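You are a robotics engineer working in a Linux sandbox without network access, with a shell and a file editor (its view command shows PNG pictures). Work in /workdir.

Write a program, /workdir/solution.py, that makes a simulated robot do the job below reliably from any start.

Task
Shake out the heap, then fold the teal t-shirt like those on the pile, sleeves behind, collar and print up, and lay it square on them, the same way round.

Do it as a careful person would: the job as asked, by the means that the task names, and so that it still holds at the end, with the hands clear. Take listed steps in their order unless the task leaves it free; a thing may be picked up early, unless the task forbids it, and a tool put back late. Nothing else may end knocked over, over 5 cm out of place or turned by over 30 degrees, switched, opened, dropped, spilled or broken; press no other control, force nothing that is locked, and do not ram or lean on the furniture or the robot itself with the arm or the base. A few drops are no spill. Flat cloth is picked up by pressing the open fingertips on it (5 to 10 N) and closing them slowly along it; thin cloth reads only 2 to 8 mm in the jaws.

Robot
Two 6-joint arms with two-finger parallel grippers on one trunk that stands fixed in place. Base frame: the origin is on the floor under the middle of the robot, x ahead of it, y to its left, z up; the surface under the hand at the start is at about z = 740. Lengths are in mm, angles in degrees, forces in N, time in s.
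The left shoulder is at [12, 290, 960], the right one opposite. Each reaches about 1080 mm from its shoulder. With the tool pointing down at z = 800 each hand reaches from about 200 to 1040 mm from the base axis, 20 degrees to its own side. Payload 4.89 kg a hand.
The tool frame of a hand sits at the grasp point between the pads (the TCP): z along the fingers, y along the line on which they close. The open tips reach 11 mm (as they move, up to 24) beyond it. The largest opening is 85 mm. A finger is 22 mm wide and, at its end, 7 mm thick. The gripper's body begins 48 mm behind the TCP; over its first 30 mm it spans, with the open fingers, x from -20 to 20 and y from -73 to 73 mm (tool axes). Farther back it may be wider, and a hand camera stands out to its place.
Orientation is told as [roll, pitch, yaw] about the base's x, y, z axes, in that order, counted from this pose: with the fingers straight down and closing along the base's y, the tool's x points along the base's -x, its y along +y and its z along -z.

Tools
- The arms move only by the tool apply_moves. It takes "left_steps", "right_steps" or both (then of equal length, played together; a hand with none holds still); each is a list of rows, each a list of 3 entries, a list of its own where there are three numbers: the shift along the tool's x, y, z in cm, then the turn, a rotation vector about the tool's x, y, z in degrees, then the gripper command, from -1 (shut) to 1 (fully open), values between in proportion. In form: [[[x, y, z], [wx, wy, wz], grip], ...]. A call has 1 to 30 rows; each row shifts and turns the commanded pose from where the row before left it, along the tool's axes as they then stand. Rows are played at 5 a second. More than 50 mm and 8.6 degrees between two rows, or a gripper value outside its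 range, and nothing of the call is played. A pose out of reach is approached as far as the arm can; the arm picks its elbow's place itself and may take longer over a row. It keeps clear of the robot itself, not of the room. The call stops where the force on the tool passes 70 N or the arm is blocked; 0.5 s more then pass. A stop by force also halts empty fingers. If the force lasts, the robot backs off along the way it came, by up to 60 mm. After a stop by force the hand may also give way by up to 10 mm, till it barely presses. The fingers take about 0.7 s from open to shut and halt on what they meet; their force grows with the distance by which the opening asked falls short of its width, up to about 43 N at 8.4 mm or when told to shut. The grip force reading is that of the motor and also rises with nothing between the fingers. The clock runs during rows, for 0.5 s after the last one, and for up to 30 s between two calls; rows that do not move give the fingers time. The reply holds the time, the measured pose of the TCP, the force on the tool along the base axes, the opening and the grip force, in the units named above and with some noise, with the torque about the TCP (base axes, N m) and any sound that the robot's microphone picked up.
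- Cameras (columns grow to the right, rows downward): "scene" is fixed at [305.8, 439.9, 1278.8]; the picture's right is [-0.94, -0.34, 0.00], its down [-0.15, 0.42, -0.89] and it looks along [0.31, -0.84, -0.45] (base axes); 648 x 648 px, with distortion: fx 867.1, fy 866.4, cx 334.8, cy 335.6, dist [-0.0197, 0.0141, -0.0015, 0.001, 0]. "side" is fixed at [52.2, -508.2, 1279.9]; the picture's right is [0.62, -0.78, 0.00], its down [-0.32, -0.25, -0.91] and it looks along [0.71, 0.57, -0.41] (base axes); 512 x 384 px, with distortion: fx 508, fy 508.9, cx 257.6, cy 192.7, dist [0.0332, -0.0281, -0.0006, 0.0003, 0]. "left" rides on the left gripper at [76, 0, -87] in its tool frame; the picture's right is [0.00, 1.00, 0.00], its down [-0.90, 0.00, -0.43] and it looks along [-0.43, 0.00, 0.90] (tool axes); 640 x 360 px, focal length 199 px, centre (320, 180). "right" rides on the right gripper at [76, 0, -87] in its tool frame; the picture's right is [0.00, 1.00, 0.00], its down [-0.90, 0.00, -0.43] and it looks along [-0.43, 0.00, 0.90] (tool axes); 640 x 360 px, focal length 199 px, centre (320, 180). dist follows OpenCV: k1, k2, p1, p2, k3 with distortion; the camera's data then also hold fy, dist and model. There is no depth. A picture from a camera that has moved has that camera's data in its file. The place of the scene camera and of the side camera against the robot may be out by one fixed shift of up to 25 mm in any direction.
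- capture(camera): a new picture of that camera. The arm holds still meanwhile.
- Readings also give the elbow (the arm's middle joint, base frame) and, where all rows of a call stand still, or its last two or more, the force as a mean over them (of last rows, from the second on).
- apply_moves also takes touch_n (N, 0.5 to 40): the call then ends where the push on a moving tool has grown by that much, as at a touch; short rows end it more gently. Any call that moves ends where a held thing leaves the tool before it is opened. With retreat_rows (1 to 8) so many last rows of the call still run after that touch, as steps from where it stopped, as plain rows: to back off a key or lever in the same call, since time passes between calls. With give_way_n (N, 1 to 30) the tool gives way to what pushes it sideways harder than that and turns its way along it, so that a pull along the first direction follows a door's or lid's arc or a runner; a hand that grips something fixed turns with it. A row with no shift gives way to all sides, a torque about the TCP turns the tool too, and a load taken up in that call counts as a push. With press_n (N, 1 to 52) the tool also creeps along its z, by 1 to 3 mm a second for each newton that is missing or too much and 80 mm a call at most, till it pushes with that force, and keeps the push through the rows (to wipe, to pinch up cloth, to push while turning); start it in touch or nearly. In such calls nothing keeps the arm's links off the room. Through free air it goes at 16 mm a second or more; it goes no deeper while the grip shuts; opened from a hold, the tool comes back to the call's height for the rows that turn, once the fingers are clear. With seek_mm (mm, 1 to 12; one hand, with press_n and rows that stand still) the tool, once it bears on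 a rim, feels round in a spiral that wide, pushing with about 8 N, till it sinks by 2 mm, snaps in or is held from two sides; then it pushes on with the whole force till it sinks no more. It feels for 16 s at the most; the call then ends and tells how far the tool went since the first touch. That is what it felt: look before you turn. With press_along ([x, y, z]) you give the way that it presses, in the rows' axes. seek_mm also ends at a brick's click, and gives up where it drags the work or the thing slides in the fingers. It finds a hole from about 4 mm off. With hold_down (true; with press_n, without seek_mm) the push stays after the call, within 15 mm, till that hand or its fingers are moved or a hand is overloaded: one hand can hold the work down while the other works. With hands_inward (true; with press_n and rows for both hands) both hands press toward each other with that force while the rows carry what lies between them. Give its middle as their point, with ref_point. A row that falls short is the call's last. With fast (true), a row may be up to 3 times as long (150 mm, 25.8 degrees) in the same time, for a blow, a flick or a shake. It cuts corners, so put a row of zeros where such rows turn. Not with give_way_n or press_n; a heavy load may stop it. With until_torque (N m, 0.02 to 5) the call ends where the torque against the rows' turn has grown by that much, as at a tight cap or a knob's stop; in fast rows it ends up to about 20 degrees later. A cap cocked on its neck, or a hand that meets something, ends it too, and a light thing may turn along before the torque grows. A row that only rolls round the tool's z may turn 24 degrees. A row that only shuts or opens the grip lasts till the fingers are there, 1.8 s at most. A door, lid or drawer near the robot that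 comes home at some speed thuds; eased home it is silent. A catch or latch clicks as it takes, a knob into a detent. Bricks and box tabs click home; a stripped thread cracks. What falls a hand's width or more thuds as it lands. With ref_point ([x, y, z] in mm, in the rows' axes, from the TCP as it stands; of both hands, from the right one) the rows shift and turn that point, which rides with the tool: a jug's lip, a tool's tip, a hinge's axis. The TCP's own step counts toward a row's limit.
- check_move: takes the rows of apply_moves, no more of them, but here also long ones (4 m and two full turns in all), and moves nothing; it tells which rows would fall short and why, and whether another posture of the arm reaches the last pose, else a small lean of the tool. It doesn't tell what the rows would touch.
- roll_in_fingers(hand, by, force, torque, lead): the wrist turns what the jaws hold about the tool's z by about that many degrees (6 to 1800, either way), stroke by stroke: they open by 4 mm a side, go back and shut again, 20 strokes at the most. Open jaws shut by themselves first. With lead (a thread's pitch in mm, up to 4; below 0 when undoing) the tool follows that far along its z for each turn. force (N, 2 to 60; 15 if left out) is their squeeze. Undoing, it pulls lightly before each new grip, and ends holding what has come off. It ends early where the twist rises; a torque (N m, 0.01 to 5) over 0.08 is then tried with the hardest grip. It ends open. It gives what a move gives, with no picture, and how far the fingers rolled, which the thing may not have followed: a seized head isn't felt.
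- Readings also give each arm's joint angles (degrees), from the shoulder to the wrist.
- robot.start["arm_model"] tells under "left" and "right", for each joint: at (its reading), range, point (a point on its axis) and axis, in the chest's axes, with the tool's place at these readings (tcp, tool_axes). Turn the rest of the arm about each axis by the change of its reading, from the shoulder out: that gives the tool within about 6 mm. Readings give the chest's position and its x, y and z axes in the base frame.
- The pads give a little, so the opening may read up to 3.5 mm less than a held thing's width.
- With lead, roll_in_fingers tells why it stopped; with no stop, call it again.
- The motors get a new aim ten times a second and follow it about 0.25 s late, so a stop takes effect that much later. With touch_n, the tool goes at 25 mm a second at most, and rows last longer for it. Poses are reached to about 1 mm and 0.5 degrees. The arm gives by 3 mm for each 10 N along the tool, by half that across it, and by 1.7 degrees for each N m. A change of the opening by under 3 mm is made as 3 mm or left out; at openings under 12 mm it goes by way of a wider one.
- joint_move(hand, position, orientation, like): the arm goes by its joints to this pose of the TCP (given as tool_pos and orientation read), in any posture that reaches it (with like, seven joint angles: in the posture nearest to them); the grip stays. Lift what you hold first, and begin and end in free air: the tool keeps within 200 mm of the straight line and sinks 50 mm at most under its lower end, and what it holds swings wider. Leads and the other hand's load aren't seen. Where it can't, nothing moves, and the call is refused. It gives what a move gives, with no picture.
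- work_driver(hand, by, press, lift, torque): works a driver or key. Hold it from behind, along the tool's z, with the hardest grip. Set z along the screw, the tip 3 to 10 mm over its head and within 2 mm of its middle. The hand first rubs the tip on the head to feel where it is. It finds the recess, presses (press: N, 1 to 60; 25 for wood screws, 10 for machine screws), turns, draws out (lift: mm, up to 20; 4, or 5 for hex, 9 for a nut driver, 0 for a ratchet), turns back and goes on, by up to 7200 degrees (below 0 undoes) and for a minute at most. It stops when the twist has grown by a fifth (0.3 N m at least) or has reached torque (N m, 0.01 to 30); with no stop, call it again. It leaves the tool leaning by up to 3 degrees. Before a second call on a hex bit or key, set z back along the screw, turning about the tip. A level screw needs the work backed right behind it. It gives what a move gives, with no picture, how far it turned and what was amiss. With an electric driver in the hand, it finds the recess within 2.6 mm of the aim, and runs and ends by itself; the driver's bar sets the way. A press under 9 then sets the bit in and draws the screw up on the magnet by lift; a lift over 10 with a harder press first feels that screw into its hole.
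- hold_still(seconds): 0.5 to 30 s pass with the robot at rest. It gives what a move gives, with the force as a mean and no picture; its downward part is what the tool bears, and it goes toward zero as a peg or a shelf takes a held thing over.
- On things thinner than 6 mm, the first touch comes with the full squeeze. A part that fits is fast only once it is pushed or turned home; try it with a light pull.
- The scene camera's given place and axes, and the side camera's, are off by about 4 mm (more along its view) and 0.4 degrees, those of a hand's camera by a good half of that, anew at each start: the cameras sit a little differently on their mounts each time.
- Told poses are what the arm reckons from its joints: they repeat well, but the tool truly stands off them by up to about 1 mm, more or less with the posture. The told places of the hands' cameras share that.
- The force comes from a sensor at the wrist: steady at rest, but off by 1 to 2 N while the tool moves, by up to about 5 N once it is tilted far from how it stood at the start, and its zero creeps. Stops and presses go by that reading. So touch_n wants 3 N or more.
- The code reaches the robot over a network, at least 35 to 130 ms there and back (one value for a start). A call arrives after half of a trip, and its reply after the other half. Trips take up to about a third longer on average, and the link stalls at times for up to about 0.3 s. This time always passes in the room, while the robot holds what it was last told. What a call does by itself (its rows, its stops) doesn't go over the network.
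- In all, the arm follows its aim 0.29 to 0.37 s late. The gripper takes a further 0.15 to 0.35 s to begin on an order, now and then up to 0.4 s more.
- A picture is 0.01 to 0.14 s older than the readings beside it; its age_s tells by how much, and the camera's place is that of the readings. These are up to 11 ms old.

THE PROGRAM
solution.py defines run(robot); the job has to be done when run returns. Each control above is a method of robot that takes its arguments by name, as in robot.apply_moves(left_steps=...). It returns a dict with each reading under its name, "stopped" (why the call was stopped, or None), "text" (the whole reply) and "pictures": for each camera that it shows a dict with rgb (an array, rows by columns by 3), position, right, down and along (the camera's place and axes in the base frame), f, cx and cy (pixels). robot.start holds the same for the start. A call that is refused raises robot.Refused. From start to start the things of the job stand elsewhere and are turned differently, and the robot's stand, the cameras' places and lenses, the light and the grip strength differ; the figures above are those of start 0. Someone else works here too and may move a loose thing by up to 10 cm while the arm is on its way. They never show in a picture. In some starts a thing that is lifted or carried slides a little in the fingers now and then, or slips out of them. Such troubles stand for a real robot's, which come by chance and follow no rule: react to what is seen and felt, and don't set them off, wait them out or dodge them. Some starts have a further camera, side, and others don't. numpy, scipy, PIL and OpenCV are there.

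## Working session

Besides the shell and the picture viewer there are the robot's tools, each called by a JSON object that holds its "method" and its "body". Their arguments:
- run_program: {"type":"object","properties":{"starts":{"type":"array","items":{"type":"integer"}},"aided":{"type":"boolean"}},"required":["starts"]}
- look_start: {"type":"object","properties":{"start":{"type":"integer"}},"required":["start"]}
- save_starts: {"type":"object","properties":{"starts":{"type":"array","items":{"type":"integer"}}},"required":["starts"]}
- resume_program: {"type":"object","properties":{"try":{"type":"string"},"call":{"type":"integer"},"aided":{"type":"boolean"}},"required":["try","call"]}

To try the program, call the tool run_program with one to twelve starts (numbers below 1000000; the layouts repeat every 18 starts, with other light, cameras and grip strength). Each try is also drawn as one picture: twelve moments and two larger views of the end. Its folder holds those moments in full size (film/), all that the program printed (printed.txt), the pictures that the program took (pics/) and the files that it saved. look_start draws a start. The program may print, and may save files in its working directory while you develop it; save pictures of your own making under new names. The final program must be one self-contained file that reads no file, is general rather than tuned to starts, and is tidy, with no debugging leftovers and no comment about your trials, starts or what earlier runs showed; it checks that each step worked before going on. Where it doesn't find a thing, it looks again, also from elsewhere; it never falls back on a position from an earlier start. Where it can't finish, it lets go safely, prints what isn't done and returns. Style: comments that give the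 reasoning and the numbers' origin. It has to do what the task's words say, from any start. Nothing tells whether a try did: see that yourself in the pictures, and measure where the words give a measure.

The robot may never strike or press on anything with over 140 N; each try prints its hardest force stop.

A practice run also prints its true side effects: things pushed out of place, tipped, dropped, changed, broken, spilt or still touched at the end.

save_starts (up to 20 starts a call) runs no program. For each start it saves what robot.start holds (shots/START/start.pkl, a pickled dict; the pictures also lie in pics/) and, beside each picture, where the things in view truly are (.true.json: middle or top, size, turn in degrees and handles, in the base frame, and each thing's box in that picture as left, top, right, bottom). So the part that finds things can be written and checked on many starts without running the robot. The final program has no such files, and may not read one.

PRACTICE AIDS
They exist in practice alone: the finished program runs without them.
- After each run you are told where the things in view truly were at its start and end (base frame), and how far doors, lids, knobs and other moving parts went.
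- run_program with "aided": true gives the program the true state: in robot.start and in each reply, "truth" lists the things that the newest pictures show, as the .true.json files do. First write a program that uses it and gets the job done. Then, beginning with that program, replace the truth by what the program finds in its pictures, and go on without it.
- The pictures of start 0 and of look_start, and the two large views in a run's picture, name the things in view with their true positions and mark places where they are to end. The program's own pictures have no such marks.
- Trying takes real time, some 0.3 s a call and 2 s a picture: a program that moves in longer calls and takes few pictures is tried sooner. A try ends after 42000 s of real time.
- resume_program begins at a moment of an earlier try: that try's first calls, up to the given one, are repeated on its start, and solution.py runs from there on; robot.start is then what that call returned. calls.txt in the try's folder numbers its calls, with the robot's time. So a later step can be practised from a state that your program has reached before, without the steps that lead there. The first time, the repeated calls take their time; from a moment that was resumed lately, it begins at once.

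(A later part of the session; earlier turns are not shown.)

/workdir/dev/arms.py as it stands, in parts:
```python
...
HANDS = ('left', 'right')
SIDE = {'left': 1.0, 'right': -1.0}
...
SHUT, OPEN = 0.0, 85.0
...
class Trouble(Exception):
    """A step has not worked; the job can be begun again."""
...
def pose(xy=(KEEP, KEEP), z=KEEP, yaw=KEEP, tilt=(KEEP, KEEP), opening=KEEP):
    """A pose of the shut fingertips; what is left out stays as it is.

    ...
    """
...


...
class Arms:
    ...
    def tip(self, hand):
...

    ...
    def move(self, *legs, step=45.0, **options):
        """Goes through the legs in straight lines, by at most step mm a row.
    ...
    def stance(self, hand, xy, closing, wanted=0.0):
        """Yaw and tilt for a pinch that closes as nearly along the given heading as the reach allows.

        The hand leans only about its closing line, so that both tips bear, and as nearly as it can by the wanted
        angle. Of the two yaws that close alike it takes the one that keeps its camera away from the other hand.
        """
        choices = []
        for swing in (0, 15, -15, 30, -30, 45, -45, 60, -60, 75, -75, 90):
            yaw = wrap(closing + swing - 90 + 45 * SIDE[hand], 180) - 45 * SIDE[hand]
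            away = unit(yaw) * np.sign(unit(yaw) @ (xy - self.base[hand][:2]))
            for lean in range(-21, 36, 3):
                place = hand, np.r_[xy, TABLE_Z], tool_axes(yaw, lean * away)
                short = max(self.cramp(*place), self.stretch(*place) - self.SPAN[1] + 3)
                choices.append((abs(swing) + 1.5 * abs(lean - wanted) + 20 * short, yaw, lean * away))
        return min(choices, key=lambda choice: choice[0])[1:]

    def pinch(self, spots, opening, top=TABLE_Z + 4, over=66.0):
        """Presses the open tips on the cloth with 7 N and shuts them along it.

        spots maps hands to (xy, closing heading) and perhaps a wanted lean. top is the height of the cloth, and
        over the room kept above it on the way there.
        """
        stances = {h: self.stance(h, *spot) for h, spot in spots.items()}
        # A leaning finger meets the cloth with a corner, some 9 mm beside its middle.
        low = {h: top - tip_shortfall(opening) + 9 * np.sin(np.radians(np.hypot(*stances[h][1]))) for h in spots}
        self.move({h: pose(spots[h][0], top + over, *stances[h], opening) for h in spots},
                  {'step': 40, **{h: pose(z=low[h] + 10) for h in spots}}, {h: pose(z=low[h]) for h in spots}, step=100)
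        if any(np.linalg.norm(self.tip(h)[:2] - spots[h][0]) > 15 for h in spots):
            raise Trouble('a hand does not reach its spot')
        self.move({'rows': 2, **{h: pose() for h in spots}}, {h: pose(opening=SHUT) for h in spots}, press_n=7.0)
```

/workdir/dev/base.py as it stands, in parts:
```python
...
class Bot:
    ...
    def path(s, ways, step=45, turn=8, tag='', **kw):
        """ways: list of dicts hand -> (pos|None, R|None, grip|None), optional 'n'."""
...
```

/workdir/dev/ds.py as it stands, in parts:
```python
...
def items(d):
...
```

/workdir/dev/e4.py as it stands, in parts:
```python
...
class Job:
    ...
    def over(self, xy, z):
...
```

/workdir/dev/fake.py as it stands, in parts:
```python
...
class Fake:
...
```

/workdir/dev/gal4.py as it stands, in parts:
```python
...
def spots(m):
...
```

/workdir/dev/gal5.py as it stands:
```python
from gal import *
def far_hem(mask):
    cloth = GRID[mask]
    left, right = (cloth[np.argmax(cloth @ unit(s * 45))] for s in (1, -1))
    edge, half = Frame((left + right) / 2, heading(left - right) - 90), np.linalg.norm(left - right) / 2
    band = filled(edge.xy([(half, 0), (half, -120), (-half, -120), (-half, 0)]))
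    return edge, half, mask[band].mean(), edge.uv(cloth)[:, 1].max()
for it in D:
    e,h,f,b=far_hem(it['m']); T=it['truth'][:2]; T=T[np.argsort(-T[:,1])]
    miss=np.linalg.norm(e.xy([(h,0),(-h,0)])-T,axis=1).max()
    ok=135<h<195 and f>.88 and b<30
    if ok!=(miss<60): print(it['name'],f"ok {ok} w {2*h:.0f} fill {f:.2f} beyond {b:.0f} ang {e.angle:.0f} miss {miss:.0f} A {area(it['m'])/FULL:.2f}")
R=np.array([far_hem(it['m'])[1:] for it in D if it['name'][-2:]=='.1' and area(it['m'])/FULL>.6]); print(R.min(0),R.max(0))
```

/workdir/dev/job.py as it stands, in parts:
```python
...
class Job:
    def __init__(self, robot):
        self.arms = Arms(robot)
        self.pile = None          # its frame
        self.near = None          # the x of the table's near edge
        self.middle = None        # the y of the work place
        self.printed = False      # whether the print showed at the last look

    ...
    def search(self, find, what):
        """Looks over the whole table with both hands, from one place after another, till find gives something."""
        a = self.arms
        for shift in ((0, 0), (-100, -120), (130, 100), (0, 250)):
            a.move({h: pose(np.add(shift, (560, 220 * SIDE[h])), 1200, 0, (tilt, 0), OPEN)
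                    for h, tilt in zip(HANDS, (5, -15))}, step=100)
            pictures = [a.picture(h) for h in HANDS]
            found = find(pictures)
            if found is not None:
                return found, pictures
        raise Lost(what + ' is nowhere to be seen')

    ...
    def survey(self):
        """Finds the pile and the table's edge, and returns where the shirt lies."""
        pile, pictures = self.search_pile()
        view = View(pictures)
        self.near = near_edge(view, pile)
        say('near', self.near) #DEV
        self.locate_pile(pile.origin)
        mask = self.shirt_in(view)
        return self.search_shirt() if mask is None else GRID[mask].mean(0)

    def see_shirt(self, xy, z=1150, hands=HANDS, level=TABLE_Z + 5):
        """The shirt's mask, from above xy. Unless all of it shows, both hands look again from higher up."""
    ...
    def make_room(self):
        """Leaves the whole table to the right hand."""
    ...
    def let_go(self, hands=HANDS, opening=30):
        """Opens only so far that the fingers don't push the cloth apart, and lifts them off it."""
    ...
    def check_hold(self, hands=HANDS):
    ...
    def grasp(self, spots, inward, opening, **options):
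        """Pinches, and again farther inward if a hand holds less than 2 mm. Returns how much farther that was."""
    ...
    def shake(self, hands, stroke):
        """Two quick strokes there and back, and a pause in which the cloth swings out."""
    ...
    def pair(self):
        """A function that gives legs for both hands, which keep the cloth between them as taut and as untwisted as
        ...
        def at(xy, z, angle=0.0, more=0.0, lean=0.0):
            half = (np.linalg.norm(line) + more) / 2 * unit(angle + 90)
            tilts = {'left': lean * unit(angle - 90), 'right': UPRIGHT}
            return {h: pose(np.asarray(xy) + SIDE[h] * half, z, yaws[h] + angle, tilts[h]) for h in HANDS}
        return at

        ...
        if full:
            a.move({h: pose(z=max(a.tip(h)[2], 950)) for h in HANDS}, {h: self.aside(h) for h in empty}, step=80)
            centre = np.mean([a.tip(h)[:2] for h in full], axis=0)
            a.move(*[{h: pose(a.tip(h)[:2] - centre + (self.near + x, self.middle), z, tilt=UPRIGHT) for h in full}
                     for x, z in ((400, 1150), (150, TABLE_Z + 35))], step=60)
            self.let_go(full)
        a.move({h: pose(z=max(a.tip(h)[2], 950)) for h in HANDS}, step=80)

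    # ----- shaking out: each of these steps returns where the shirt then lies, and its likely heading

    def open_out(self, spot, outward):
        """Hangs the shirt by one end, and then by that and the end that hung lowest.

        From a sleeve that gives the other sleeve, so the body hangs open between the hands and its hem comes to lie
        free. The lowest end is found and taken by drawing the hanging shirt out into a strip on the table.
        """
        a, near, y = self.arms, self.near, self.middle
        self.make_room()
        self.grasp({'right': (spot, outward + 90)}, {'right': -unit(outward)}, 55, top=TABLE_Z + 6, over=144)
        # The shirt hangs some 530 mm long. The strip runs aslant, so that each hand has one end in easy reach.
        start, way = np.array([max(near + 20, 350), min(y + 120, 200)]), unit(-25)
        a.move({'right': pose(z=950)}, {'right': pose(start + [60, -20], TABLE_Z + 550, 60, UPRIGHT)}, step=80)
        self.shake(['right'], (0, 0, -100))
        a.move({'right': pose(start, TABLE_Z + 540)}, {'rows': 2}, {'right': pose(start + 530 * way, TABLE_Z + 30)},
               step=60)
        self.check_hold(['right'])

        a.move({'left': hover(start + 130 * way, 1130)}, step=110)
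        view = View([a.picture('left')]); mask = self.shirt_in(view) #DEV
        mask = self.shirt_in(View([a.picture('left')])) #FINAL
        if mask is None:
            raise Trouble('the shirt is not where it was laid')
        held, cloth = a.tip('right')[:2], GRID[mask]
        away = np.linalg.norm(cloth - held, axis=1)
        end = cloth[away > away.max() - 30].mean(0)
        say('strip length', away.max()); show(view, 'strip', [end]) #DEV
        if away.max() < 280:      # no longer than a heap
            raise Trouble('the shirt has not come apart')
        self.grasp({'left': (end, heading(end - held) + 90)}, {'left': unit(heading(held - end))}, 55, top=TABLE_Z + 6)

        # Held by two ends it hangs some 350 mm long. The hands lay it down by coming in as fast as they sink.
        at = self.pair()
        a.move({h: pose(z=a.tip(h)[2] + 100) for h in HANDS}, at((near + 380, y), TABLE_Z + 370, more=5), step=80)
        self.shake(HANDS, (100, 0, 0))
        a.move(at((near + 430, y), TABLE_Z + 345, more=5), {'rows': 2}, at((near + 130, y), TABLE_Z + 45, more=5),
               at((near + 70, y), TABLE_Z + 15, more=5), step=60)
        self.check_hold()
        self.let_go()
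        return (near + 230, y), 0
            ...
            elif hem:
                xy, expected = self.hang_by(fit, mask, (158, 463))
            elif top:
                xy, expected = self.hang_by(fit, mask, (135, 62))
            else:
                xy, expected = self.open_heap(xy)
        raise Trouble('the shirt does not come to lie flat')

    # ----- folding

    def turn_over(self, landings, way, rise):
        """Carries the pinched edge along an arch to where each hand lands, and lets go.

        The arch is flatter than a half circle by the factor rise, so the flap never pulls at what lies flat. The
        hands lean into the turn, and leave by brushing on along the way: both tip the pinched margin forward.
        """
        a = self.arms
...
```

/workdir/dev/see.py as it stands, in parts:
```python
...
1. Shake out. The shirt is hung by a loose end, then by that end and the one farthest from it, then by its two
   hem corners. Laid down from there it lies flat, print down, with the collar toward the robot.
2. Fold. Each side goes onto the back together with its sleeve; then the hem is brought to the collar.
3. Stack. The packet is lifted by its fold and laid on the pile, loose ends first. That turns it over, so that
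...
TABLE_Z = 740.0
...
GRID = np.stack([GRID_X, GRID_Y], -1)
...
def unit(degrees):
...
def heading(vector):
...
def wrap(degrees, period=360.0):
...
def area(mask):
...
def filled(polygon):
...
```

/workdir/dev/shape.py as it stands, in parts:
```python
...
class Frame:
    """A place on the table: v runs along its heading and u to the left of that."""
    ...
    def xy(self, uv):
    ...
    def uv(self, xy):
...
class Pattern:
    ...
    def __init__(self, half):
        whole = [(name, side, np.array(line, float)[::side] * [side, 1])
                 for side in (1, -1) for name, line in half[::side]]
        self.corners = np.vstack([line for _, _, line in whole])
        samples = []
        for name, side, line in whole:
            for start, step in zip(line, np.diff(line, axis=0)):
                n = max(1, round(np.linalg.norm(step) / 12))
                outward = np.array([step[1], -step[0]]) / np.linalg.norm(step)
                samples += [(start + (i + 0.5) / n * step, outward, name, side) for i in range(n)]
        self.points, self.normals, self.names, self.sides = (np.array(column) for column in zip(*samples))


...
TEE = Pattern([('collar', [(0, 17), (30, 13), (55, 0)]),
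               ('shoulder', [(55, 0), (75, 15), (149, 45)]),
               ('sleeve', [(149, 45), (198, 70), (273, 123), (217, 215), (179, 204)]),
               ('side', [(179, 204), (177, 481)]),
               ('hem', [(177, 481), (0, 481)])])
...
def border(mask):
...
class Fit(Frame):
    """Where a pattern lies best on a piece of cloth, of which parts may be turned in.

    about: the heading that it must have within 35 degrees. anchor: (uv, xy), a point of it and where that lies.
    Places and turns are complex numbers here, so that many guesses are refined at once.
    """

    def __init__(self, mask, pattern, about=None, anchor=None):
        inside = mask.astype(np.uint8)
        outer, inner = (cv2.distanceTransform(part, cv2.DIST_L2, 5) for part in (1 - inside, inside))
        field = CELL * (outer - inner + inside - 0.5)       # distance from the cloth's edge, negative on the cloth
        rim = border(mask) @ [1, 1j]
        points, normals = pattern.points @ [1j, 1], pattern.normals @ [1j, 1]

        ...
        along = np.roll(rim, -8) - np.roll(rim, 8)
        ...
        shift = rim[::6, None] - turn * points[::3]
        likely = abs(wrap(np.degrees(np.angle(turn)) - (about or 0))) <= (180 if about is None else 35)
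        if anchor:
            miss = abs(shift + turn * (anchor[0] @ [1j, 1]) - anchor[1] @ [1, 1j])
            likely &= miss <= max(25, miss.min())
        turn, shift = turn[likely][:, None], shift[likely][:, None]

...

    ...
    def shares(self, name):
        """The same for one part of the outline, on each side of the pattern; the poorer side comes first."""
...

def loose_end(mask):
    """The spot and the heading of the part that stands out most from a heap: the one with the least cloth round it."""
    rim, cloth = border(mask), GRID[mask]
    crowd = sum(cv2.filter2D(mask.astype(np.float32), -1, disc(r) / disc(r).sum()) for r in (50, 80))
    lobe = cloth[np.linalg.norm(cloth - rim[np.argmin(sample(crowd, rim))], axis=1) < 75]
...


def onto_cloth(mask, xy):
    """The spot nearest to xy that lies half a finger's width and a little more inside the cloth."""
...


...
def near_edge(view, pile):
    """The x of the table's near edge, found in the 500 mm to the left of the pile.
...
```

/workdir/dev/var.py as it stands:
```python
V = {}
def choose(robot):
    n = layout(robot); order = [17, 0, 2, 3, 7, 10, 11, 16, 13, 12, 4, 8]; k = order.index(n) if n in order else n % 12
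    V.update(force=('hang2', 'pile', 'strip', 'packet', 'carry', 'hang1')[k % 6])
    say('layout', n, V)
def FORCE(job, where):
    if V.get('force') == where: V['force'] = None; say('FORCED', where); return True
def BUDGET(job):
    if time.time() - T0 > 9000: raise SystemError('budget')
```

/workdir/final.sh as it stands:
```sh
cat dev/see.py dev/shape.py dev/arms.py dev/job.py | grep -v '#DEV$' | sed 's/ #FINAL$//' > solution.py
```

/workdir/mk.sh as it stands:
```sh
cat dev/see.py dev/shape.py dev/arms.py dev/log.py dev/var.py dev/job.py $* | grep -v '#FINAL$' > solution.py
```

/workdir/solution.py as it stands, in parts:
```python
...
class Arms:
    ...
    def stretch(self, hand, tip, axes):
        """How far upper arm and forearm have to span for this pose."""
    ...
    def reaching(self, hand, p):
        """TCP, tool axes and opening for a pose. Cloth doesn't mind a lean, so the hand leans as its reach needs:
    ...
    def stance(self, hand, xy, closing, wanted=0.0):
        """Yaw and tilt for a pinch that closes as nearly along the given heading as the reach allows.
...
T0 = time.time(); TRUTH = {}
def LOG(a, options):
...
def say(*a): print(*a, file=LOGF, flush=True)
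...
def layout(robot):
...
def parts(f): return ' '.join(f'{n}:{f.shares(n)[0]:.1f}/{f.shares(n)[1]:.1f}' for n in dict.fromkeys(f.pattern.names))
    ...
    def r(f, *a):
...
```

View /workdir/view/a.png

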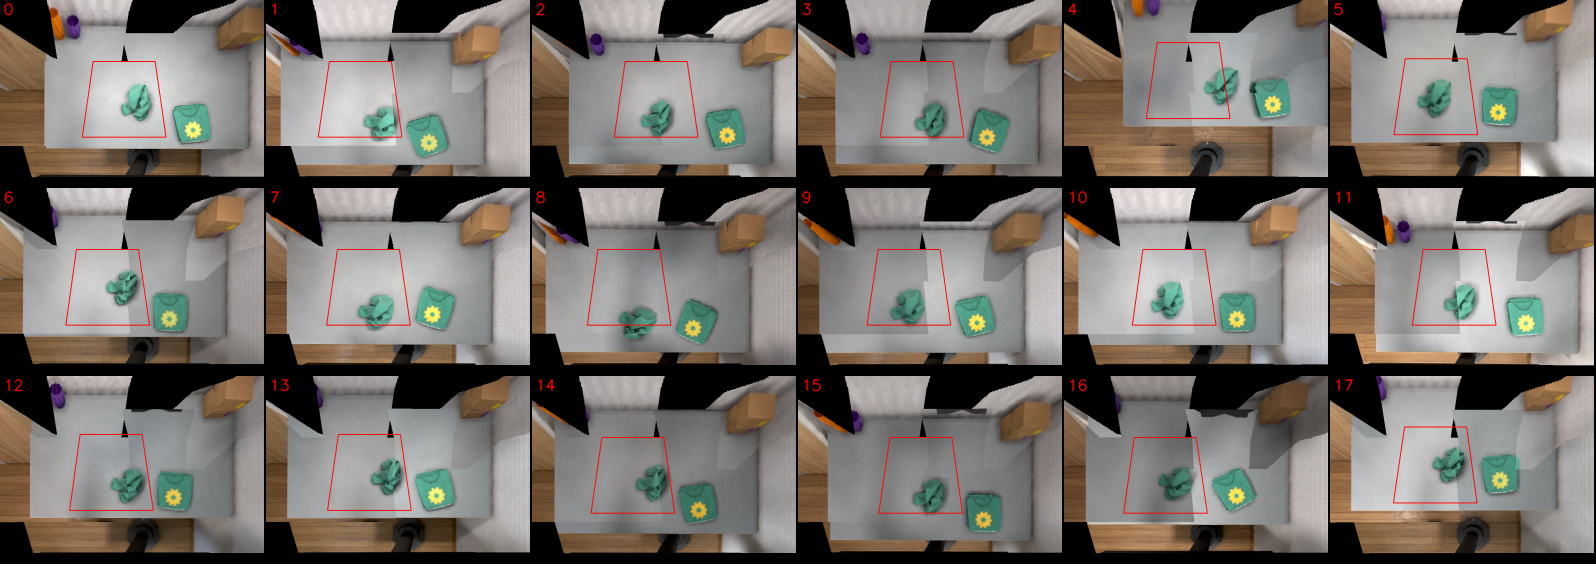

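```bash
cd /workdir/dev; mkdir -p bak4; cp see.py shape.py arms.py job.py var.py bak4/; python3 - <<'E'
def sub(f, *pairs):
    s = open(f).read()
    for a, b in pairs:
        assert s.count(a) == 1, (f, a, s.count(a))
        s = s.replace(a, b)
    open(f, 'w').write(s)
def between(f, a, b, new):
    s = open(f).read(); i, j = s.index(a), s.index(b); open(f, 'w').write(s[:i] + new + s[j:])

sub('shape.py',
 ("    about: the heading that it must have within 35 degrees. anchor: (uv, xy), a point of it and where that lies.\n",
  "    anchor is (uv, xy): a point of the pattern and where that is known to lie.\n"),
 ("pattern, about=None, anchor=None)", "pattern, anchor=None)"),
 ("""        likely = abs(wrap(np.degrees(np.angle(turn)) - (about or 0))) <= (180 if about is None else 35)
        if anchor:
            miss = abs(shift + turn * (anchor[0] @ [1j, 1]) - anchor[1] @ [1, 1j])
            likely &= miss <= max(25, miss.min())
""", """        miss = abs(shift + turn * (anchor[0] @ [1j, 1]) - anchor[1] @ [1, 1j]) if anchor else np.zeros(turn.shape)
        likely = miss <= max(25, miss.min())
"""),
 ("        self.corners = np.vstack([line for _, _, line in whole])\n",
  "        self.corners = np.vstack([line for _, _, line in whole])\n        self.area = cv2.contourArea(self.corners.astype(np.float32))\n"),
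 ('''def loose_end(mask):
    """The spot and the heading of the part that stands out most from a heap: the one with the least cloth round it."""
    rim, cloth = border(mask), GRID[mask]
''', '''def loose_end(mask, within=np.inf):
    """The spot and the heading of the part that stands out most from a heap: the one with the least cloth round it.

    It is looked for within so many mm of the heap's far end.
    """
    rim, cloth = border(mask), GRID[mask]
    rim = rim[rim[:, 0] > rim[:, 0].max() - within]
'''),
 ('''def onto_cloth(''', '''def far_hem(mask):
    """The frame and the half length of the cloth's far edge, if that is straight, square and about as long as a hem."""
    cloth = GRID[mask]
    left, right = (cloth[np.argmax(cloth @ unit(aslant))] for aslant in (45, -45))
    edge, half = Frame((left + right) / 2, wrap(heading(left - right) - 90)), np.linalg.norm(left - right) / 2
    band = filled(edge.xy([(half, 0), (half, -120), (-half, -120), (-half, 0)]))
    if 125 < half < 195 and mask[band].mean() > 0.88 and edge.uv(cloth)[:, 1].max() < 35:
        return edge, half
    return None


def onto_cloth('''))

sub('arms.py',
 ("""        self.move({'rows': 2, **{h: pose() for h in spots}}, {h: pose(opening=SHUT) for h in spots}, press_n=7.0)
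""", """        # The last, hard squeeze pushes the tips down. Near its shoulder an arm is too stiff to give way to that,
        # so there the cloth is only gathered under the press, and squeezed from 2 mm higher.
        stiff = any(np.linalg.norm(spots[h][0] - self.base[h][:2]) < 400 for h in spots)
        self.move({'rows': 2}, {h: pose(opening=12 if stiff else SHUT) for h in spots}, press_n=7.0)
        if stiff:
            self.move({h: pose(z=self.tip(h)[2] + 2) for h in spots}, {h: pose(opening=SHUT) for h in spots})
"""))

sub('job.py',
 ("        self.near = None          # the x of the table's near edge\n        self.middle = None        # the y of the work place\n",
  "        self.near = None          # the x at which the work place begins\n        self.middle = None        # the y of its middle\n"),
 ("        self.near = near_edge(view, pile)\n", "        self.near = max(near_edge(view, pile), 365)       # any nearer, the arms would be cramped\n"),
 ("""            return {h: pose(np.asarray(xy) + SIDE[h] * half, z, yaws[h] + angle, tilts[h]) for h in HANDS}
""", """            # A wrist rolls 175 degrees each way, of which the arm's own heading takes up to 40.
            return {h: pose(xy + SIDE[h] * half, z, np.clip(yaws[h] + angle, -135, 135), tilts[h]) for h in HANDS}
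"""),
 ("    # ----- shaking out: each of these steps returns where the shirt then lies, and its likely heading\n", '''    # ----- shaking out

    def shake_and_lay_inward(self, length):
        """Lifts the shirt till it hangs so long between the hands, shakes it and lays it with its low end far.

        The hands lay it down by coming in as fast as they sink.
        """
        a, at, near, y = self.arms, self.pair(), self.near, self.middle
        a.move({h: pose(z=a.tip(h)[2] + 100) for h in HANDS}, at((near + 380, y), TABLE_Z + length + 20, more=5),
               step=80)
        self.shake(HANDS, (100, 0, 0))
        a.move(at((near + 80 + length, y), TABLE_Z + length - 5, more=5), {'rows': 2},
               at((near + 130, y), TABLE_Z + 45, more=5), at((near + 70, y), TABLE_Z + 15, more=5), step=60)
        self.check_hold()
        self.let_go()
'''),
 ("        a, near, y = self.arms, self.near, self.middle\n        self.make_room()", "        a = self.arms\n        self.make_room()"),
 ("np.array([max(near + 20, 350), min(y + 120, 200)])", "np.array([self.near + 20, min(self.middle + 120, 200)])"),
 ("top=TABLE_Z + 6)\n\n        # Held by two", "top=TABLE_Z + 6)\n        # Held by two"))
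between('job.py', "        # Held by two ends it hangs", "    # ----- folding", '''        self.shake_and_lay_inward(350)                # from the sleeves to the hem

    def take_edge(self, mask, edge, half, inset):
        """Pinches the shirt at half to each side of a frame that heads out of it, and inset behind that frame."""
        # Closing along the edge makes a pleat that runs down the shirt, which doesn't turn the edge over. Beyond
        # 40 degrees one hand would have to turn right round, to keep its camera from the other.
        closing = 90 + np.clip(edge.angle, -40, 40)
        self.grasp({h: (onto_cloth(mask, edge.xy((s * half, -inset))), closing) for h, s in SIDE.items()},
                   {h: -unit(edge.angle + 35 * s) for h, s in SIDE.items()}, 45)

    def hang_by_shoulders(self, mask, shirt):
        self.take_edge(mask, Frame(shirt.origin, wrap(shirt.angle + 180)), 135, 62)
        self.shake_and_lay_inward(430)                # from the shoulders to the hem

    def hang_by_hem(self, mask, hem, half):
        """Hangs the shirt by the corners of its hem, shakes it and lays it away from the robot."""
        a, y = self.arms, self.middle
        self.take_edge(mask, hem, half - 13, 15)
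        # The shirt is 481 mm long, and its low end swings after the hands. So they start short of the work place,
        # and end 20 mm beyond where it would just lie flat: that pull draws the wrinkles out.
        at = self.pair()
        start, end = max(self.near - 50, 340), self.near + 485
        here = (a.tip('left')[0] + a.tip('right')[0]) / 2
        a.move({h: pose(z=TABLE_Z + 60) for h in HANDS}, at(((here + start) / 2 + 60, y), TABLE_Z + 260),
               at((start + 30, y), TABLE_Z + 550), step=80)
        if FORCE(self, 'hang1'): a.move({'left': pose(opening=30)}) #DEV
        if FORCE(self, 'hang2'): a.move(at((self.near + 250, y), 1200)); a.move({h: pose(opening=30) for h in HANDS}) #DEV
        self.shake(HANDS, (100, 0, 0))
        a.move(at((start, y), TABLE_Z + 495), {'rows': 4}, step=60)
        a.move(at((end - 40, y), TABLE_Z + 35), at((end, y), TABLE_Z + 9), step=60)
        self.check_hold()
        # The opening fingers move outward on the cloth, which spreads the pleats that they held.
        a.move({h: pose(z=TABLE_Z + 3) for h in HANDS}, {'rows': 2})
        spreading = [{h: pose(a.aim[h][:2] + [0, out * SIDE[h]], opening=opening) for h in HANDS}
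                     for out, opening in ((0, 20), (10, 40), (20, 40))]
        a.move(*spreading, {'rows': 2}, {h: pose(z=TABLE_Z + 65) for h in HANDS}, step=35)

    def spread(self, xy):
        """Looks and hangs the shirt by turns till it lies flat, print down, collar near. Returns its frame and mask."""
        # A heap is high, so it is looked at from right above, by the hand that then takes it.
        self.make_room()
        self.open_out(*FIRST(self.see_shirt(xy, 1030, ['right'], TABLE_Z + 4))) #DEV
        self.open_out(*loose_end(self.see_shirt(xy, 1030, ['right'], TABLE_Z + 4))) #FINAL
        by_hem = 0                # how many times in a row it has just been hung by the hem
        for _ in range(12):
            BUDGET(self) #DEV
            mask = self.see_shirt((self.near + 260, self.middle))
            shirt, hem = Fit(mask, TEE), far_hem(mask)
            # Only collar and shoulders tell the heading for sure. With the sleeves' tips turned in, the flat shirt
            # covers 90 % of its pattern; doubled over in any way, it covers less than 75 %.
            known = sum(shirt.shares('collar')) > 1.0 and shirt.shares('shoulder')[0] > 0.45
            turn, cover = abs(shirt.angle), area(mask) / TEE.area
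            flat = known and cover > 0.86 and shirt.shares('hem')[0] > 0.4 and shirt.spill < 0.05
            say('free', np.round(shirt.origin), round(shirt.angle), f'cover {cover:.2f} spill {shirt.spill:.2f}', parts(shirt), 'printed', self.printed, 'known', known, 'hem', hem and (round(hem[0].angle), round(hem[1])), 'by_hem', by_hem) #DEV
            if flat and by_hem and turn < 20 and not self.printed:
                return shirt, mask
            if known and cover > 0.75 and (self.printed == (turn < 90) or 45 < turn < 115 or by_hem > 1):
                # Hanging it by the hem would end with the print up, or hasn't helped. It is opened out anew from
                # under the sleeve that belongs on the right; from there the other sleeve hangs lowest by 40 mm.
                s = 1 if self.printed else -1
                self.open_out(onto_cloth(mask, shirt.xy((s * 163, 242))), shirt.angle + s * 90)
            elif known and turn > 115:
                self.hang_by_shoulders(mask, shirt)
            elif hem and by_hem < 2:
                self.hang_by_hem(mask, *hem)
                by_hem += 1
                continue
            else:
                # An end that was held may be two, pinched together. The one that hung lowest is single.
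                self.open_out(*loose_end(mask, within=50))
            by_hem = 0
        raise Trouble('the shirt does not come to lie flat')

''')
open('var.py','w').write('''
V = {}
def choose(robot):
    n = layout(robot); order = [17, 0, 2, 3, 7, 10, 11, 16, 13, 12, 4, 8]; k = order.index(n) if n in order else n % 12
    V.update(force=(None, None, None, None, None, None, None, 'hang2', 'hang1', 'pile', 'packet', None)[k], first=(60, 120, 180, 240, 300, 90, 200, 0, 0, 0, 0, 270)[k])
    say('layout', n, V)
def FIRST(mask):
    spot, out = loose_end(mask); d = V.pop('first', 0)
    if not d: return spot, out
    c = GRID[mask]; r = c @ unit(out + d); tip = c[np.argmax(r)]
    return c[(r > r.max() - 35) & (np.linalg.norm(c - tip, axis=1) < 55)].mean(0), out + d
def FORCE(job, where):
    if V.get('force') == where: V['force'] = None; say('FORCED', where); return True
def BUDGET(job):
    if time.time() - T0 > 8000: raise SystemError('budget')
''')
E
cd ..; sh final.sh; python3 -m pyflakes solution.py; awk 'length>120{print FILENAME": "FNR": "length}' solution.py; grep -nE 'say\(|show\(|FORCE|BUDGET|FIRST|LOG' solution.py; sh mk.sh; cat dev/scene.py; python3 dev/fake3.py 1 | grep -vE '^  \[' | cut -c1-200 | head -40
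```

```text
solution.py: 643: 121

# ---- synthetic scenes for rehearsals (dev only)
STAGE = [0]; JOB = []
_pinch, _init = Arms.pinch, Job.__init__
def pinch(self, *a, **k): STAGE[0] += 1; return _pinch(self, *a, **k)
def init(self, robot): _init(self, robot); JOB.append(self)
Arms.pinch, Job.__init__ = pinch, init
def synthetic(arms, hand):
    j = JOB[0]; t = STAGE[0]; near, y = j.near or 0, j.middle or 0; R = arms.axes(hand); p = np.array(arms.state[hand + '_tool_pos'])
    pic = dict(position=p + R @ [76, 0, -87], right=R @ [0, 1, 0], down=R @ [-.9, 0, -.436], along=R @ [-.436, 0, .9], f=199., cx=320., cy=180.)
    F = Frame((max(near + 485, 850) - 463, y), 0); c = TEE.corners.copy(); half = 105 - (c[:, 1] - 135).clip(0) * 20 / 325
    if t == 0: shirt = np.array(HEAPS[LAYOUT[0]]) + [(100, 0), (0, 70), (10, 130), (-50, 130), (-40, 70), (-100, 0), (0, -70)]
    elif t == 1: shirt = Frame(arms.tip('right')[:2], 155).xy([(0, 0), (80, 380), (0, 480), (-80, 380)])
    elif t == 2: shirt = (Frame((near - 90, y + 35), -9) if True else Frame((max(near + 60, 370) + 520, y), 180)).xy(np.array([p for p in TEE.corners if p[1] > 100]))
    elif t <= 7:
        c[:, 0] = np.clip(c[:, 0], -half if t == 7 else -265, half if t >= 5 else 265); shirt = F.xy(c)
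    elif t == 8: shirt = F.xy([(104, 10), (104, 245), (-104, 245), (-104, 10)])
    else: shirt = j.pile.xy(FOLDED.corners)
    im = np.full((360, 640, 3), 170, np.uint8); teal = (70, 170, 140); pile = Frame(j.pile.origin, j.pile.angle - 1.5) if j.pile else j.first
    for poly, z, col in ((shirt, 743, teal), (pile.xy(FOLDED.corners), 779, teal), (pile.xy([(44, -3), (44, -83), (-36, -83), (-36, -3)]), 779, (220, 210, 60))):
        poly = np.array(poly, float); poly = np.vstack([np.linspace(a, b, 30) for a, b in zip(poly, np.roll(poly, -1, 0))])
        u, v = project(pic, np.c_[poly, np.full(len(poly), z)]); cv2.fillPoly(im, [np.clip(np.c_[u, v] * 8, -30000, 30000).round().astype(np.int32)], col, shift=3)
    return dict(pic, rgb=im)
LAYOUT = [0]
_choose = choose
def choose(robot): LAYOUT[0] = layout(robot); _choose(robot)
Done: the shirt lies folded on the pile.
layout 1 {'force': None, 'first': 120}
near 365
pile [ 429. -237.] 21.0 0.99 truth None None middle 195
strip length 478.95431817755986
free [276. 229.] -9 cover 0.78 spill 0.00 collar:0.0/0.0 shoulder:0.0/0.0 sleeve:0.5/0.5 side:1.0/1.0 hem:1.0/1.0 printed False known False hem (-9, 174) by_hem 0
free [387. 195.] 0 cover 1.00 spill 0.00 collar:1.0/1.0 shoulder:1.0/1.0 sleeve:0.9/0.9 side:1.0/1.0 hem:1.0/1.0 printed False known True hem (0, 175) by_hem 1
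frame [387. 195.] -0.0 centre 0.0 -0.0
side 1 edges {'sleeve': 259, 'hem': 177} lines {'sleeve': 103, 'hem': 84} ['sleeve', 'hem'] L[161, 259, 225, 179, 177, 177] R[-161, -259, -225, -179, -179, -177] ends[[17, 1, 17, 1, 17], [481, 481, 48
side 1 edges {'sleeve': 105, 'hem': 87} lines {'sleeve': 103, 'hem': 84} [] L[107, 105, 103, 95, 93, 87] R[-161, -259, -225, -179, -177, -177] ends[[19, 1, 17, 1, 17], [479, 479, 479, 479, 479]] top N
side -1 edges {'sleeve': -259, 'hem': -177} lines {'sleeve': -103, 'hem': -81} ['sleeve', 'hem'] L[107, 105, 103, 95, 93, 87] R[-161, -259, -225, -179, -177, -177] ends[[19, 1, 17, 1, 17], [479, 479, 
side -1 edges {'sleeve': -103, 'hem': -87} lines {'sleeve': -103, 'hem': -81} [] L[107, 105, 103, 95, 93, 87] R[-107, -103, -103, -95, -91, -87] ends[[19, 1, 17, 1, 19], [479, 479, 479, 479, 479]] top
pile [ 429. -237.] 21.1 0.98 truth None None middle 195
packet L[107, 107, 107, None, None, None] R[-105, -107, -107, None, None, None] ends[[13, 13, 13, 13, 13], [243, 243, 243, 243, 243]] top None neck 
end L[100, 99, 97, None, None, None] R[-93, -97, -99, None, None, None] ends[[11, 10, 7, 7, 8], [221, 221, 221, 219, 216]] top None neck  gear off [  7. -21.] shift 21 out [-99. -99.] crease 0 flaw 86
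end L[100, 99, 97, None, None, None] R[-93, -97, -99, None, None, None] ends[[11, 10, 7, 7, 8], [221, 221, 221, 219, 216]] top None neck  gear off [  7. -21.] shift 21 out [-99. -99.] crease 0 flaw 86
python3.13: No module named pyflakes
```

```bash
cd /workdir; sh final.sh; sed -n 643p solution.py; cat dev/fake.py | head -70; sh mk.sh
cat > dev/fake4.py <<'E'
import sys; sys.path.insert(0,'/workdir/dev')
from fake import *
os.makedirs('/tmp/fake', exist_ok=True); os.chdir('/tmp/fake')
g = {}; exec(open('/workdir/solution.py').read(), g); g['VERBOSE'] = False
for n, near, mid in ((4, 490, 0), (1, 365, 195), (17, 440, 130), (2, 365, 0)):
  for th, o in ((-135, (270, -110)), (135, (270, 110)), (-118, (250, -130)), (180, (480, 0)), ('sleeve', 1), ('sleeve', -1), ('apex', 0)):
    f = Fake(n); f.g = g; j = g['Job'](f); j.near, j.middle = near, mid; j.pile = g['Frame']((500, -500), 0); a = j.arms
    a.move({h: g['hover'](np.array([near + 260, mid + 140 * g['SIDE'][h]]), 1150) for h in g['HANDS']}, step=110)
    g['say']('=====', n, th, o); mask = np.ones(g['GRID_X'].shape, bool); mask[0] = 0
    j.shirt_in = lambda v: g['filled'](g['Frame'](a.tip('right')[:2], 155).xy([(0, 0), (80, 380), (0, 460), (-80, 380)])); a.picture = lambda h: None; g['View'] = lambda *a: None; g['show'] = lambda *a: None
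    try:
        if th == 'sleeve': j.open_out(np.array([near + 260, mid + o * 163]), o * 90)
        elif th == 'apex': j.open_out(np.array([near + 470, mid + 150]), 30)
        else: j.hang_by_shoulders(mask, g['Frame']((near + o[0], mid + o[1]), th))
    except g['Trouble'] as e: g['say']('!!! TROUBLE', e)
print(open('log.txt').read())
E
python3 dev/fake4.py | grep -E '=====|!!!|SHORT' | cut -c1-200
```

```text
            a.pinch({h: (xy + deeper * inward[h], *how) for h, (xy, *how) in spots.items()}, opening + deeper, **options)
"""Kinematic stand-in: checks row limits and code paths, no cloth."""
import pickle, numpy as np, json, sys, os
from scipy.spatial.transform import Rotation as Rot
sys.path.insert(0,'/workdir/dev'); import kin, cv2
DOWN = np.diag([-1.0, 1.0, -1.0])
class Fake:
    class Refused(Exception): pass
    def __init__(s, n):
        s.start = pickle.load(open(f'/workdir/shots/{n}/start.pkl', 'rb'))
        s.start['truth'] = json.load(open(f'/workdir/shots/{n}/pics/000_right.true.json'))['things']
        s.s = dict(s.start); s.n = 0
    def apply_moves(s, left_steps=None, right_steps=None, fast=False, **kw):
        if fast: assert 'press_n' not in kw
        if left_steps and right_steps: assert len(left_steps) == len(right_steps)
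        P = {h: [(np.array(s.s[h + '_tool_pos']), Rot.from_euler('xyz', s.s[h + '_orientation'], degrees=True).as_matrix() @ DOWN)] for h in ('left', 'right')}
        for h, rows in (('left', left_steps), ('right', right_steps)):
            if not rows: continue
            assert 1 <= len(rows) <= 30
            p = np.array(s.s[h + '_tool_pos']); R = Rot.from_euler('xyz', s.s[h + '_orientation'], degrees=True).as_matrix() @ DOWN
            for a, w, g in rows:
                k = 3 if fast else 1
                assert np.linalg.norm(a) <= 5 * k and np.linalg.norm(w) <= 8.6 * k and -1 <= g <= 1, (a, w, g)
                p = p + R @ np.array(a) * 10; R = R @ Rot.from_rotvec(w, degrees=True).as_matrix(); P[h].append((p, R))
            s.s[h + '_tool_pos'] = p.tolist(); s.s[h + '_orientation'] = Rot.from_matrix(R @ DOWN).as_euler('xyz', degrees=True).tolist()
            s.s[h + '_opening'] = round(max(4.0, (g + 1) * 42.5), 1); n = len(rows)
        cl = min(kin.clearance(P['left'][min(i, len(P['left']) - 1)], P['right'][min(i, len(P['right']) - 1)]) for i in range(n + 1))
        st = max(kin.stretch(h, *q)[0] for h in P for q in P[h]); low = min((q[0] - 87 * q[1][:, 2] + 76 * q[1][:, 0])[2] for h in P for q in P[h])
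        mn = min(kin.stretch(h, *q)[0] for h in P for q in P[h]); wx = min((q[0] - 242 * q[1][:, 2])[0] for h in P for q in P[h])
        if cl[0] < 50 or st > 812 or low < 790 or mn < 170 or wx < 270: s.g['say']('   !!! clearance', cl, 'stretch', round(mn), round(st), 'cam z', round(low), 'wx', round(wx))
        s.s['t'] = round(s.s['t'] + 0.2 * n + 0.6, 1); s.s['pictures'] = {}
        return dict(s.s)
    def capture(s, camera):
        pic = dict(s.start['pictures'][camera])
        if camera in ('left', 'right'):
            p = np.array(s.s[camera + '_tool_pos']); R = Rot.from_euler('xyz', s.s[camera + '_orientation'], degrees=True).as_matrix() @ DOWN
            pic.update(position=p + R @ [76, 0, -87], right=R @ [0, 1, 0], down=R @ [-.9, 0, -.436], along=R @ [-.436, 0, .9])
            im = np.full((360, 640, 3), (150, 100, 50), np.uint8)
            for poly, z, col in s.g['fake_scene'](s):
                poly = np.array(poly, float); poly = np.vstack([np.linspace(a, b, 30) for a, b in zip(poly, np.roll(poly, -1, 0))])
                u, v = s.g['project'](pic, np.c_[poly, np.full(len(poly), z)]); cv2.fillPoly(im, [np.clip(np.c_[u, v], -3000, 3000).round().astype(np.int32)], col)
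            pic['rgb'] = im
        return dict(truth=s.start['truth'], pictures={camera: pic})
    def hold_still(s, seconds): s.s['t'] += seconds; return dict(s.s)
if __name__ == '__main__':
    os.makedirs('/tmp/fake', exist_ok=True); os.chdir('/tmp/fake')
    g = {}; exec(open('/workdir/solution.py').read(), g); n = int(sys.argv[1]); f = Fake(n); f.g = g; g['FAKE'] = True
    import glob
    things = sum((json.load(open(x))['things'] for x in sorted(glob.glob(f'/workdir/shots/{n}/pics/*.true.json'))), []); f.start['truth'] = things
    pile = g['Frame'](*[(t['centre'][:2], t['yaw'] + 90) for t in things if t['name'].startswith('folded') and t['centre'][2] > 760][0]); heap = np.array(g['HEAPS'][n])
    near = {4: 490, 5: 400, 13: 383, 12: 390, 17: 440, 0: 340, 6: 340, 10: 300}.get(n, 245); teal = (70, 170, 140)
    def scene(s):
        cy = max(pile.xy(g['FOLDED'].corners)[:, 1].max() + 315, 0); t = g['NSHOT'][0]
        if t < 2: shirt = heap + [(100, 0), (0, 70), (10, 130), (-50, 130), (-40, 70), (-100, 0), (0, -70)]
        elif t == 2: tip = np.array(s.s['right_tool_pos'][:2]); shirt = g['Frame'](tip, 155).xy([(0, 0), (80, 380), (0, 480), (-80, 380)])
        elif t == 3: shirt = g['Frame']((near - 90, cy + 35), -9).xy(np.array([p for p in g['TEE'].corners if p[1] > 100]))
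        else: shirt = g['Frame']((max(near + 485, 850) - 463, cy), 0).xy(g['TEE'].corners)
        return [([(near, 600), (near + 800, 600), (near + 800, -750), (near, -750)], 740, (170, 170, 170)), (pile.xy(g['FOLDED'].corners), 781, teal),
                (pile.xy([(40, 0), (40, -80), (-40, -80), (-40, 0)]), 781, (220, 210, 60)), (shirt, 743, teal)]
    g['fake_scene'] = scene; g['run'](f)
    print(open('log.txt').read())
===== 4 -135 (270, -110)
===== 4 135 (270, 110)
===== 4 -118 (250, -130)
===== 4 180 (480, 0)
===== 4 sleeve 1
===== 4 sleeve -1
===== 4 apex 0
   !!! clearance (373, 'upper', 'elbow') stretch 486 803 cam z 772 wx 400
   !!! clearance (379, 'upper', 'elbow') stretch 486 802 cam z 772 wx 400
   !!! clearance (294, 'elbow', 'elbow') stretch 486 802 cam z 772 wx 400
===== 1 -135 (270, -110)
===== 1 135 (270, 110)
===== 1 -118 (250, -130)
===== 1 180 (480, 0)
===== 1 sleeve 1
===== 1 sleeve -1
===== 1 apex 0
   !!! clearance (288, 'upper', 'elbow') stretch 486 815 cam z 747 wx 400
   !!! clearance (299, 'upper', 'elbow') stretch 486 815 cam z 747 wx 400
   !!! clearance (224, 'w2', 'body') stretch 486 815 cam z 747 wx 400
===== 17 -135 (270, -110)
===== 17 135 (270, 110)
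===== 17 -118 (250, -130)
===== 17 180 (480, 0)
===== 17 sleeve 1
===== 17 sleeve -1
===== 17 apex 0
   !!! clearance (331, 'upper', 'elbow') stretch 486 827 cam z 747 wx 400
   !!! clearance (342, 'upper', 'elbow') stretch 486 827 cam z 747 wx 400
   !!! clearance (257, 'w2', 'body') stretch 486 827 cam z 747 wx 400
===== 2 -135 (270, -110)
===== 2 135 (270, 110)
===== 2 -118 (250, -130)
===== 2 180 (480, 0)
===== 2 sleeve 1
===== 2 sleeve -1
===== 2 apex 0
```

```bash
cd /workdir; cat > dev/fake5.py <<'E'
import sys; sys.path.insert(0,'/workdir/dev')
from fake import *
os.chdir('/tmp/fake')
g = {}; exec(open('/workdir/solution.py').read(), g); g['VERBOSE'] = False
f = Fake(1); f.g = g; a = g['Arms'](f)
for d in (880, 920, 960, 980, 1000, 1020, 1040):
    out = []
    for cl in (0, 45, 90, 135):
        xy = a.base['right'][:2] + d * g['unit'](45); yaw, tilt = a.stance('right', xy, cl)
        p, R, _ = a.reaching('right', g['pose'](xy, 740, yaw, tilt, 55)); short = a.stretch('right', np.r_[xy, 740], g['tool_axes'](yaw, tilt)) - 800
        out.append(f"yaw {yaw:4.0f} lean {np.degrees(np.arccos(-R[2,2])):3.0f} short {short:3.0f} cam {(p - 87 * R[:, 2] + 76 * R[:, 0])[2]:.0f}")
    print(d, ' | '.join(out))
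E
python3 dev/fake5.py
```

```text
880 yaw   90 lean   0 short -29 cam 851 | yaw  -45 lean   0 short -29 cam 851 | yaw    0 lean   0 short -29 cam 851 | yaw   45 lean   0 short -29 cam 851
920 yaw   90 lean   6 short  -8 cam 842 | yaw  -30 lean  12 short  -2 cam 833 | yaw    0 lean   6 short  -8 cam 842 | yaw   45 lean   3 short  -3 cam 847
960 yaw   90 lean  18 short  -5 cam 822 | yaw  -15 lean  27 short  -1 cam 804 | yaw    0 lean  18 short  -3 cam 822 | yaw   45 lean  12 short  -3 cam 833
980 yaw   90 lean  24 short  -1 cam 810 | yaw   90 lean  24 short  -1 cam 810 | yaw    0 lean  27 short  -5 cam 804 | yaw   45 lean  18 short  -7 cam 822
1000 yaw   90 lean  33 short  -1 cam 792 | yaw   90 lean  33 short  -1 cam 792 | yaw   15 lean  27 short  -3 cam 804 | yaw   45 lean  24 short -10 cam 810
1020 yaw   75 lean  33 short  -2 cam 792 | yaw   75 lean  33 short  -2 cam 792 | yaw   30 lean  30 short  -4 cam 798 | yaw   45 lean  30 short  -9 cam 798
1040 yaw   45 lean  33 short   3 cam 792 | yaw   45 lean  33 short   3 cam 792 | yaw   45 lean  33 short   3 cam 792 | yaw   45 lean  33 short   3 cam 792
```

```bash
cd /workdir/dev; cat > ed.py <<'E'
def sub(f, *pairs):
    s = open(f).read()
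    for a, b in pairs:
        assert s.count(a) == 1, (f, a, s.count(a))
        s = s.replace(a, b)
    open(f, 'w').write(s)
def between(f, a, b, new):
    s = open(f).read(); i, j = s.index(a), s.index(b); open(f, 'w').write(s[:i] + new + s[j:])
E
python3 - <<'E'
from ed import *
sub('shape.py',
 ("def loose_end(mask, within=np.inf):", "def loose_end(mask, shoulder, within=np.inf):"),
 ("    It is looked for within so many mm of the heap's far end.\n", "    It is looked for up to 1020 mm from the shoulder, as far as a hand can pinch, and within so many mm of the far end.\n"),
 ("    rim = rim[rim[:, 0] > rim", "    away = np.linalg.norm(rim - shoulder[:2], axis=1)\n    rim = rim[away <= max(1020, away.min())]\n    rim = rim[rim[:, 0] > rim"))
sub('arms.py',
 ("""20 * short, yaw, lean * away))
        return min(choices, key=lambda choice: choice[0])[1:]
""", """20 * short, short, yaw, lean * away))
        _, short, yaw, tilt = min(choices, key=lambda choice: choice[0])
        if short > 12:
            raise Trouble('the cloth is out of reach')
        return yaw, tilt
"""))
sub('job.py',
 ("        self.make_room()\n        self.open_out(*FIRST(self.see_shirt(xy, 1030, ['right'], TABLE_Z + 4))) #DEV\n        self.open_out(*loose_end(self.see_shirt(xy, 1030, ['right'], TABLE_Z + 4))) #FINAL",
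  "        shoulder = self.arms.base['right']\n        self.make_room()\n        self.open_out(*FIRST(self.see_shirt(xy, 1030, ['right'], TABLE_Z + 4), shoulder)) #DEV\n        self.open_out(*loose_end(self.see_shirt(xy, 1030, ['right'], TABLE_Z + 4), shoulder)) #FINAL"),
 ("loose_end(mask, within=50)", "loose_end(mask, shoulder, within=50)"),
 ("            a.pinch({h: (xy + deeper * inward[h], *how) for h, (xy, *how) in spots.items()}, opening + deeper, **options)\n",
  "            shifted = {h: (xy + deeper * inward[h], *how) for h, (xy, *how) in spots.items()}\n            a.pinch(shifted, opening + deeper, **options)\n"))
sub('var.py', ("def FIRST(mask):\n    spot, out = loose_end(mask)", "def FIRST(mask, b):\n    spot, out = loose_end(mask, b)"))
sub('see.py', ("""   hem corners. Laid down from there it lies flat, print down, with the collar toward the robot.
""", """   hem corners. Laid down from there it lies flat, print down, with the collar toward the robot. It is looked at
   each time that it lies; where it has fallen otherwise, it is next taken by the shoulders, a sleeve or a free end.
"""))
E
cat > lint.py <<'E'
import ast, builtins, re, symtable
s = open('/workdir/solution.py').read(); t = ast.parse(s)
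top = symtable.symtable(s, 's', 'exec'); G = {x.get_name() for x in top.get_symbols() if x.is_assigned() or x.is_imported()}
def walk(tb):
    for x in tb.get_symbols():
        n = x.get_name()
        if x.is_global() and x.is_referenced() and n not in G and not hasattr(builtins, n): print('undefined', n, tb.get_name())
    for c in tb.get_children(): walk(c)
walk(top)
for f in ast.walk(t):
    if isinstance(f, ast.FunctionDef):
        names = [n for n in ast.walk(f) if isinstance(n, ast.Name)]; used = {n.id for n in names if isinstance(n.ctx, ast.Load)}
        for n in {n.id for n in names} | {a.arg for a in f.args.args}:
            if n not in used and n not in ('_', 'self'): print('unused', n, f.name)
        if len(re.findall(r'\b' + f.name + r'\b', s)) < 2 and f.name != 'run': print('never called', f.name)
for n in G:
    if len(re.findall(r'\b' + n + r'\b', s)) < 2 and n != 'run': print('unused global', n)
for i, l in enumerate(s.split('\n')):
    if len(l) > 120 or l != l.rstrip() or re.search(r'say\(|show\(|FORCE|BUDGET|FIRST|LOG|#DEV|#FINAL|open\(', l): print(i + 1, l)
print(s.count('\n'), 'lines')
E
cd ..; sh final.sh; python3 dev/lint.py; sh mk.sh; for n in 4 8 15 17 1; do python3 dev/fake3.py $n | grep -E '^Done|Not done|Mishap|EXC|!!!' | cut -c1-200 | sort | uniq -c | head; done
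```

```text
1020 lines
      1 Done: the shirt lies folded on the pile.
      1 Done: the shirt lies folded on the pile.
      1 Done: the shirt lies folded on the pile.
      1    !!! clearance (87, 'fingers', 'fingers') stretch 190 384 cam z 789 wx 275
      1    !!! clearance (87, 'fingers', 'fingers') stretch 235 796 cam z 789 wx 296
      1 Done: the shirt lies folded on the pile.
      1 Done: the shirt lies folded on the pile.
```

```bash
cd /workdir; sh final.sh; python3 dev/lint.py; cp solution.py dev/final_026.py
```

```text
1020 lines
```

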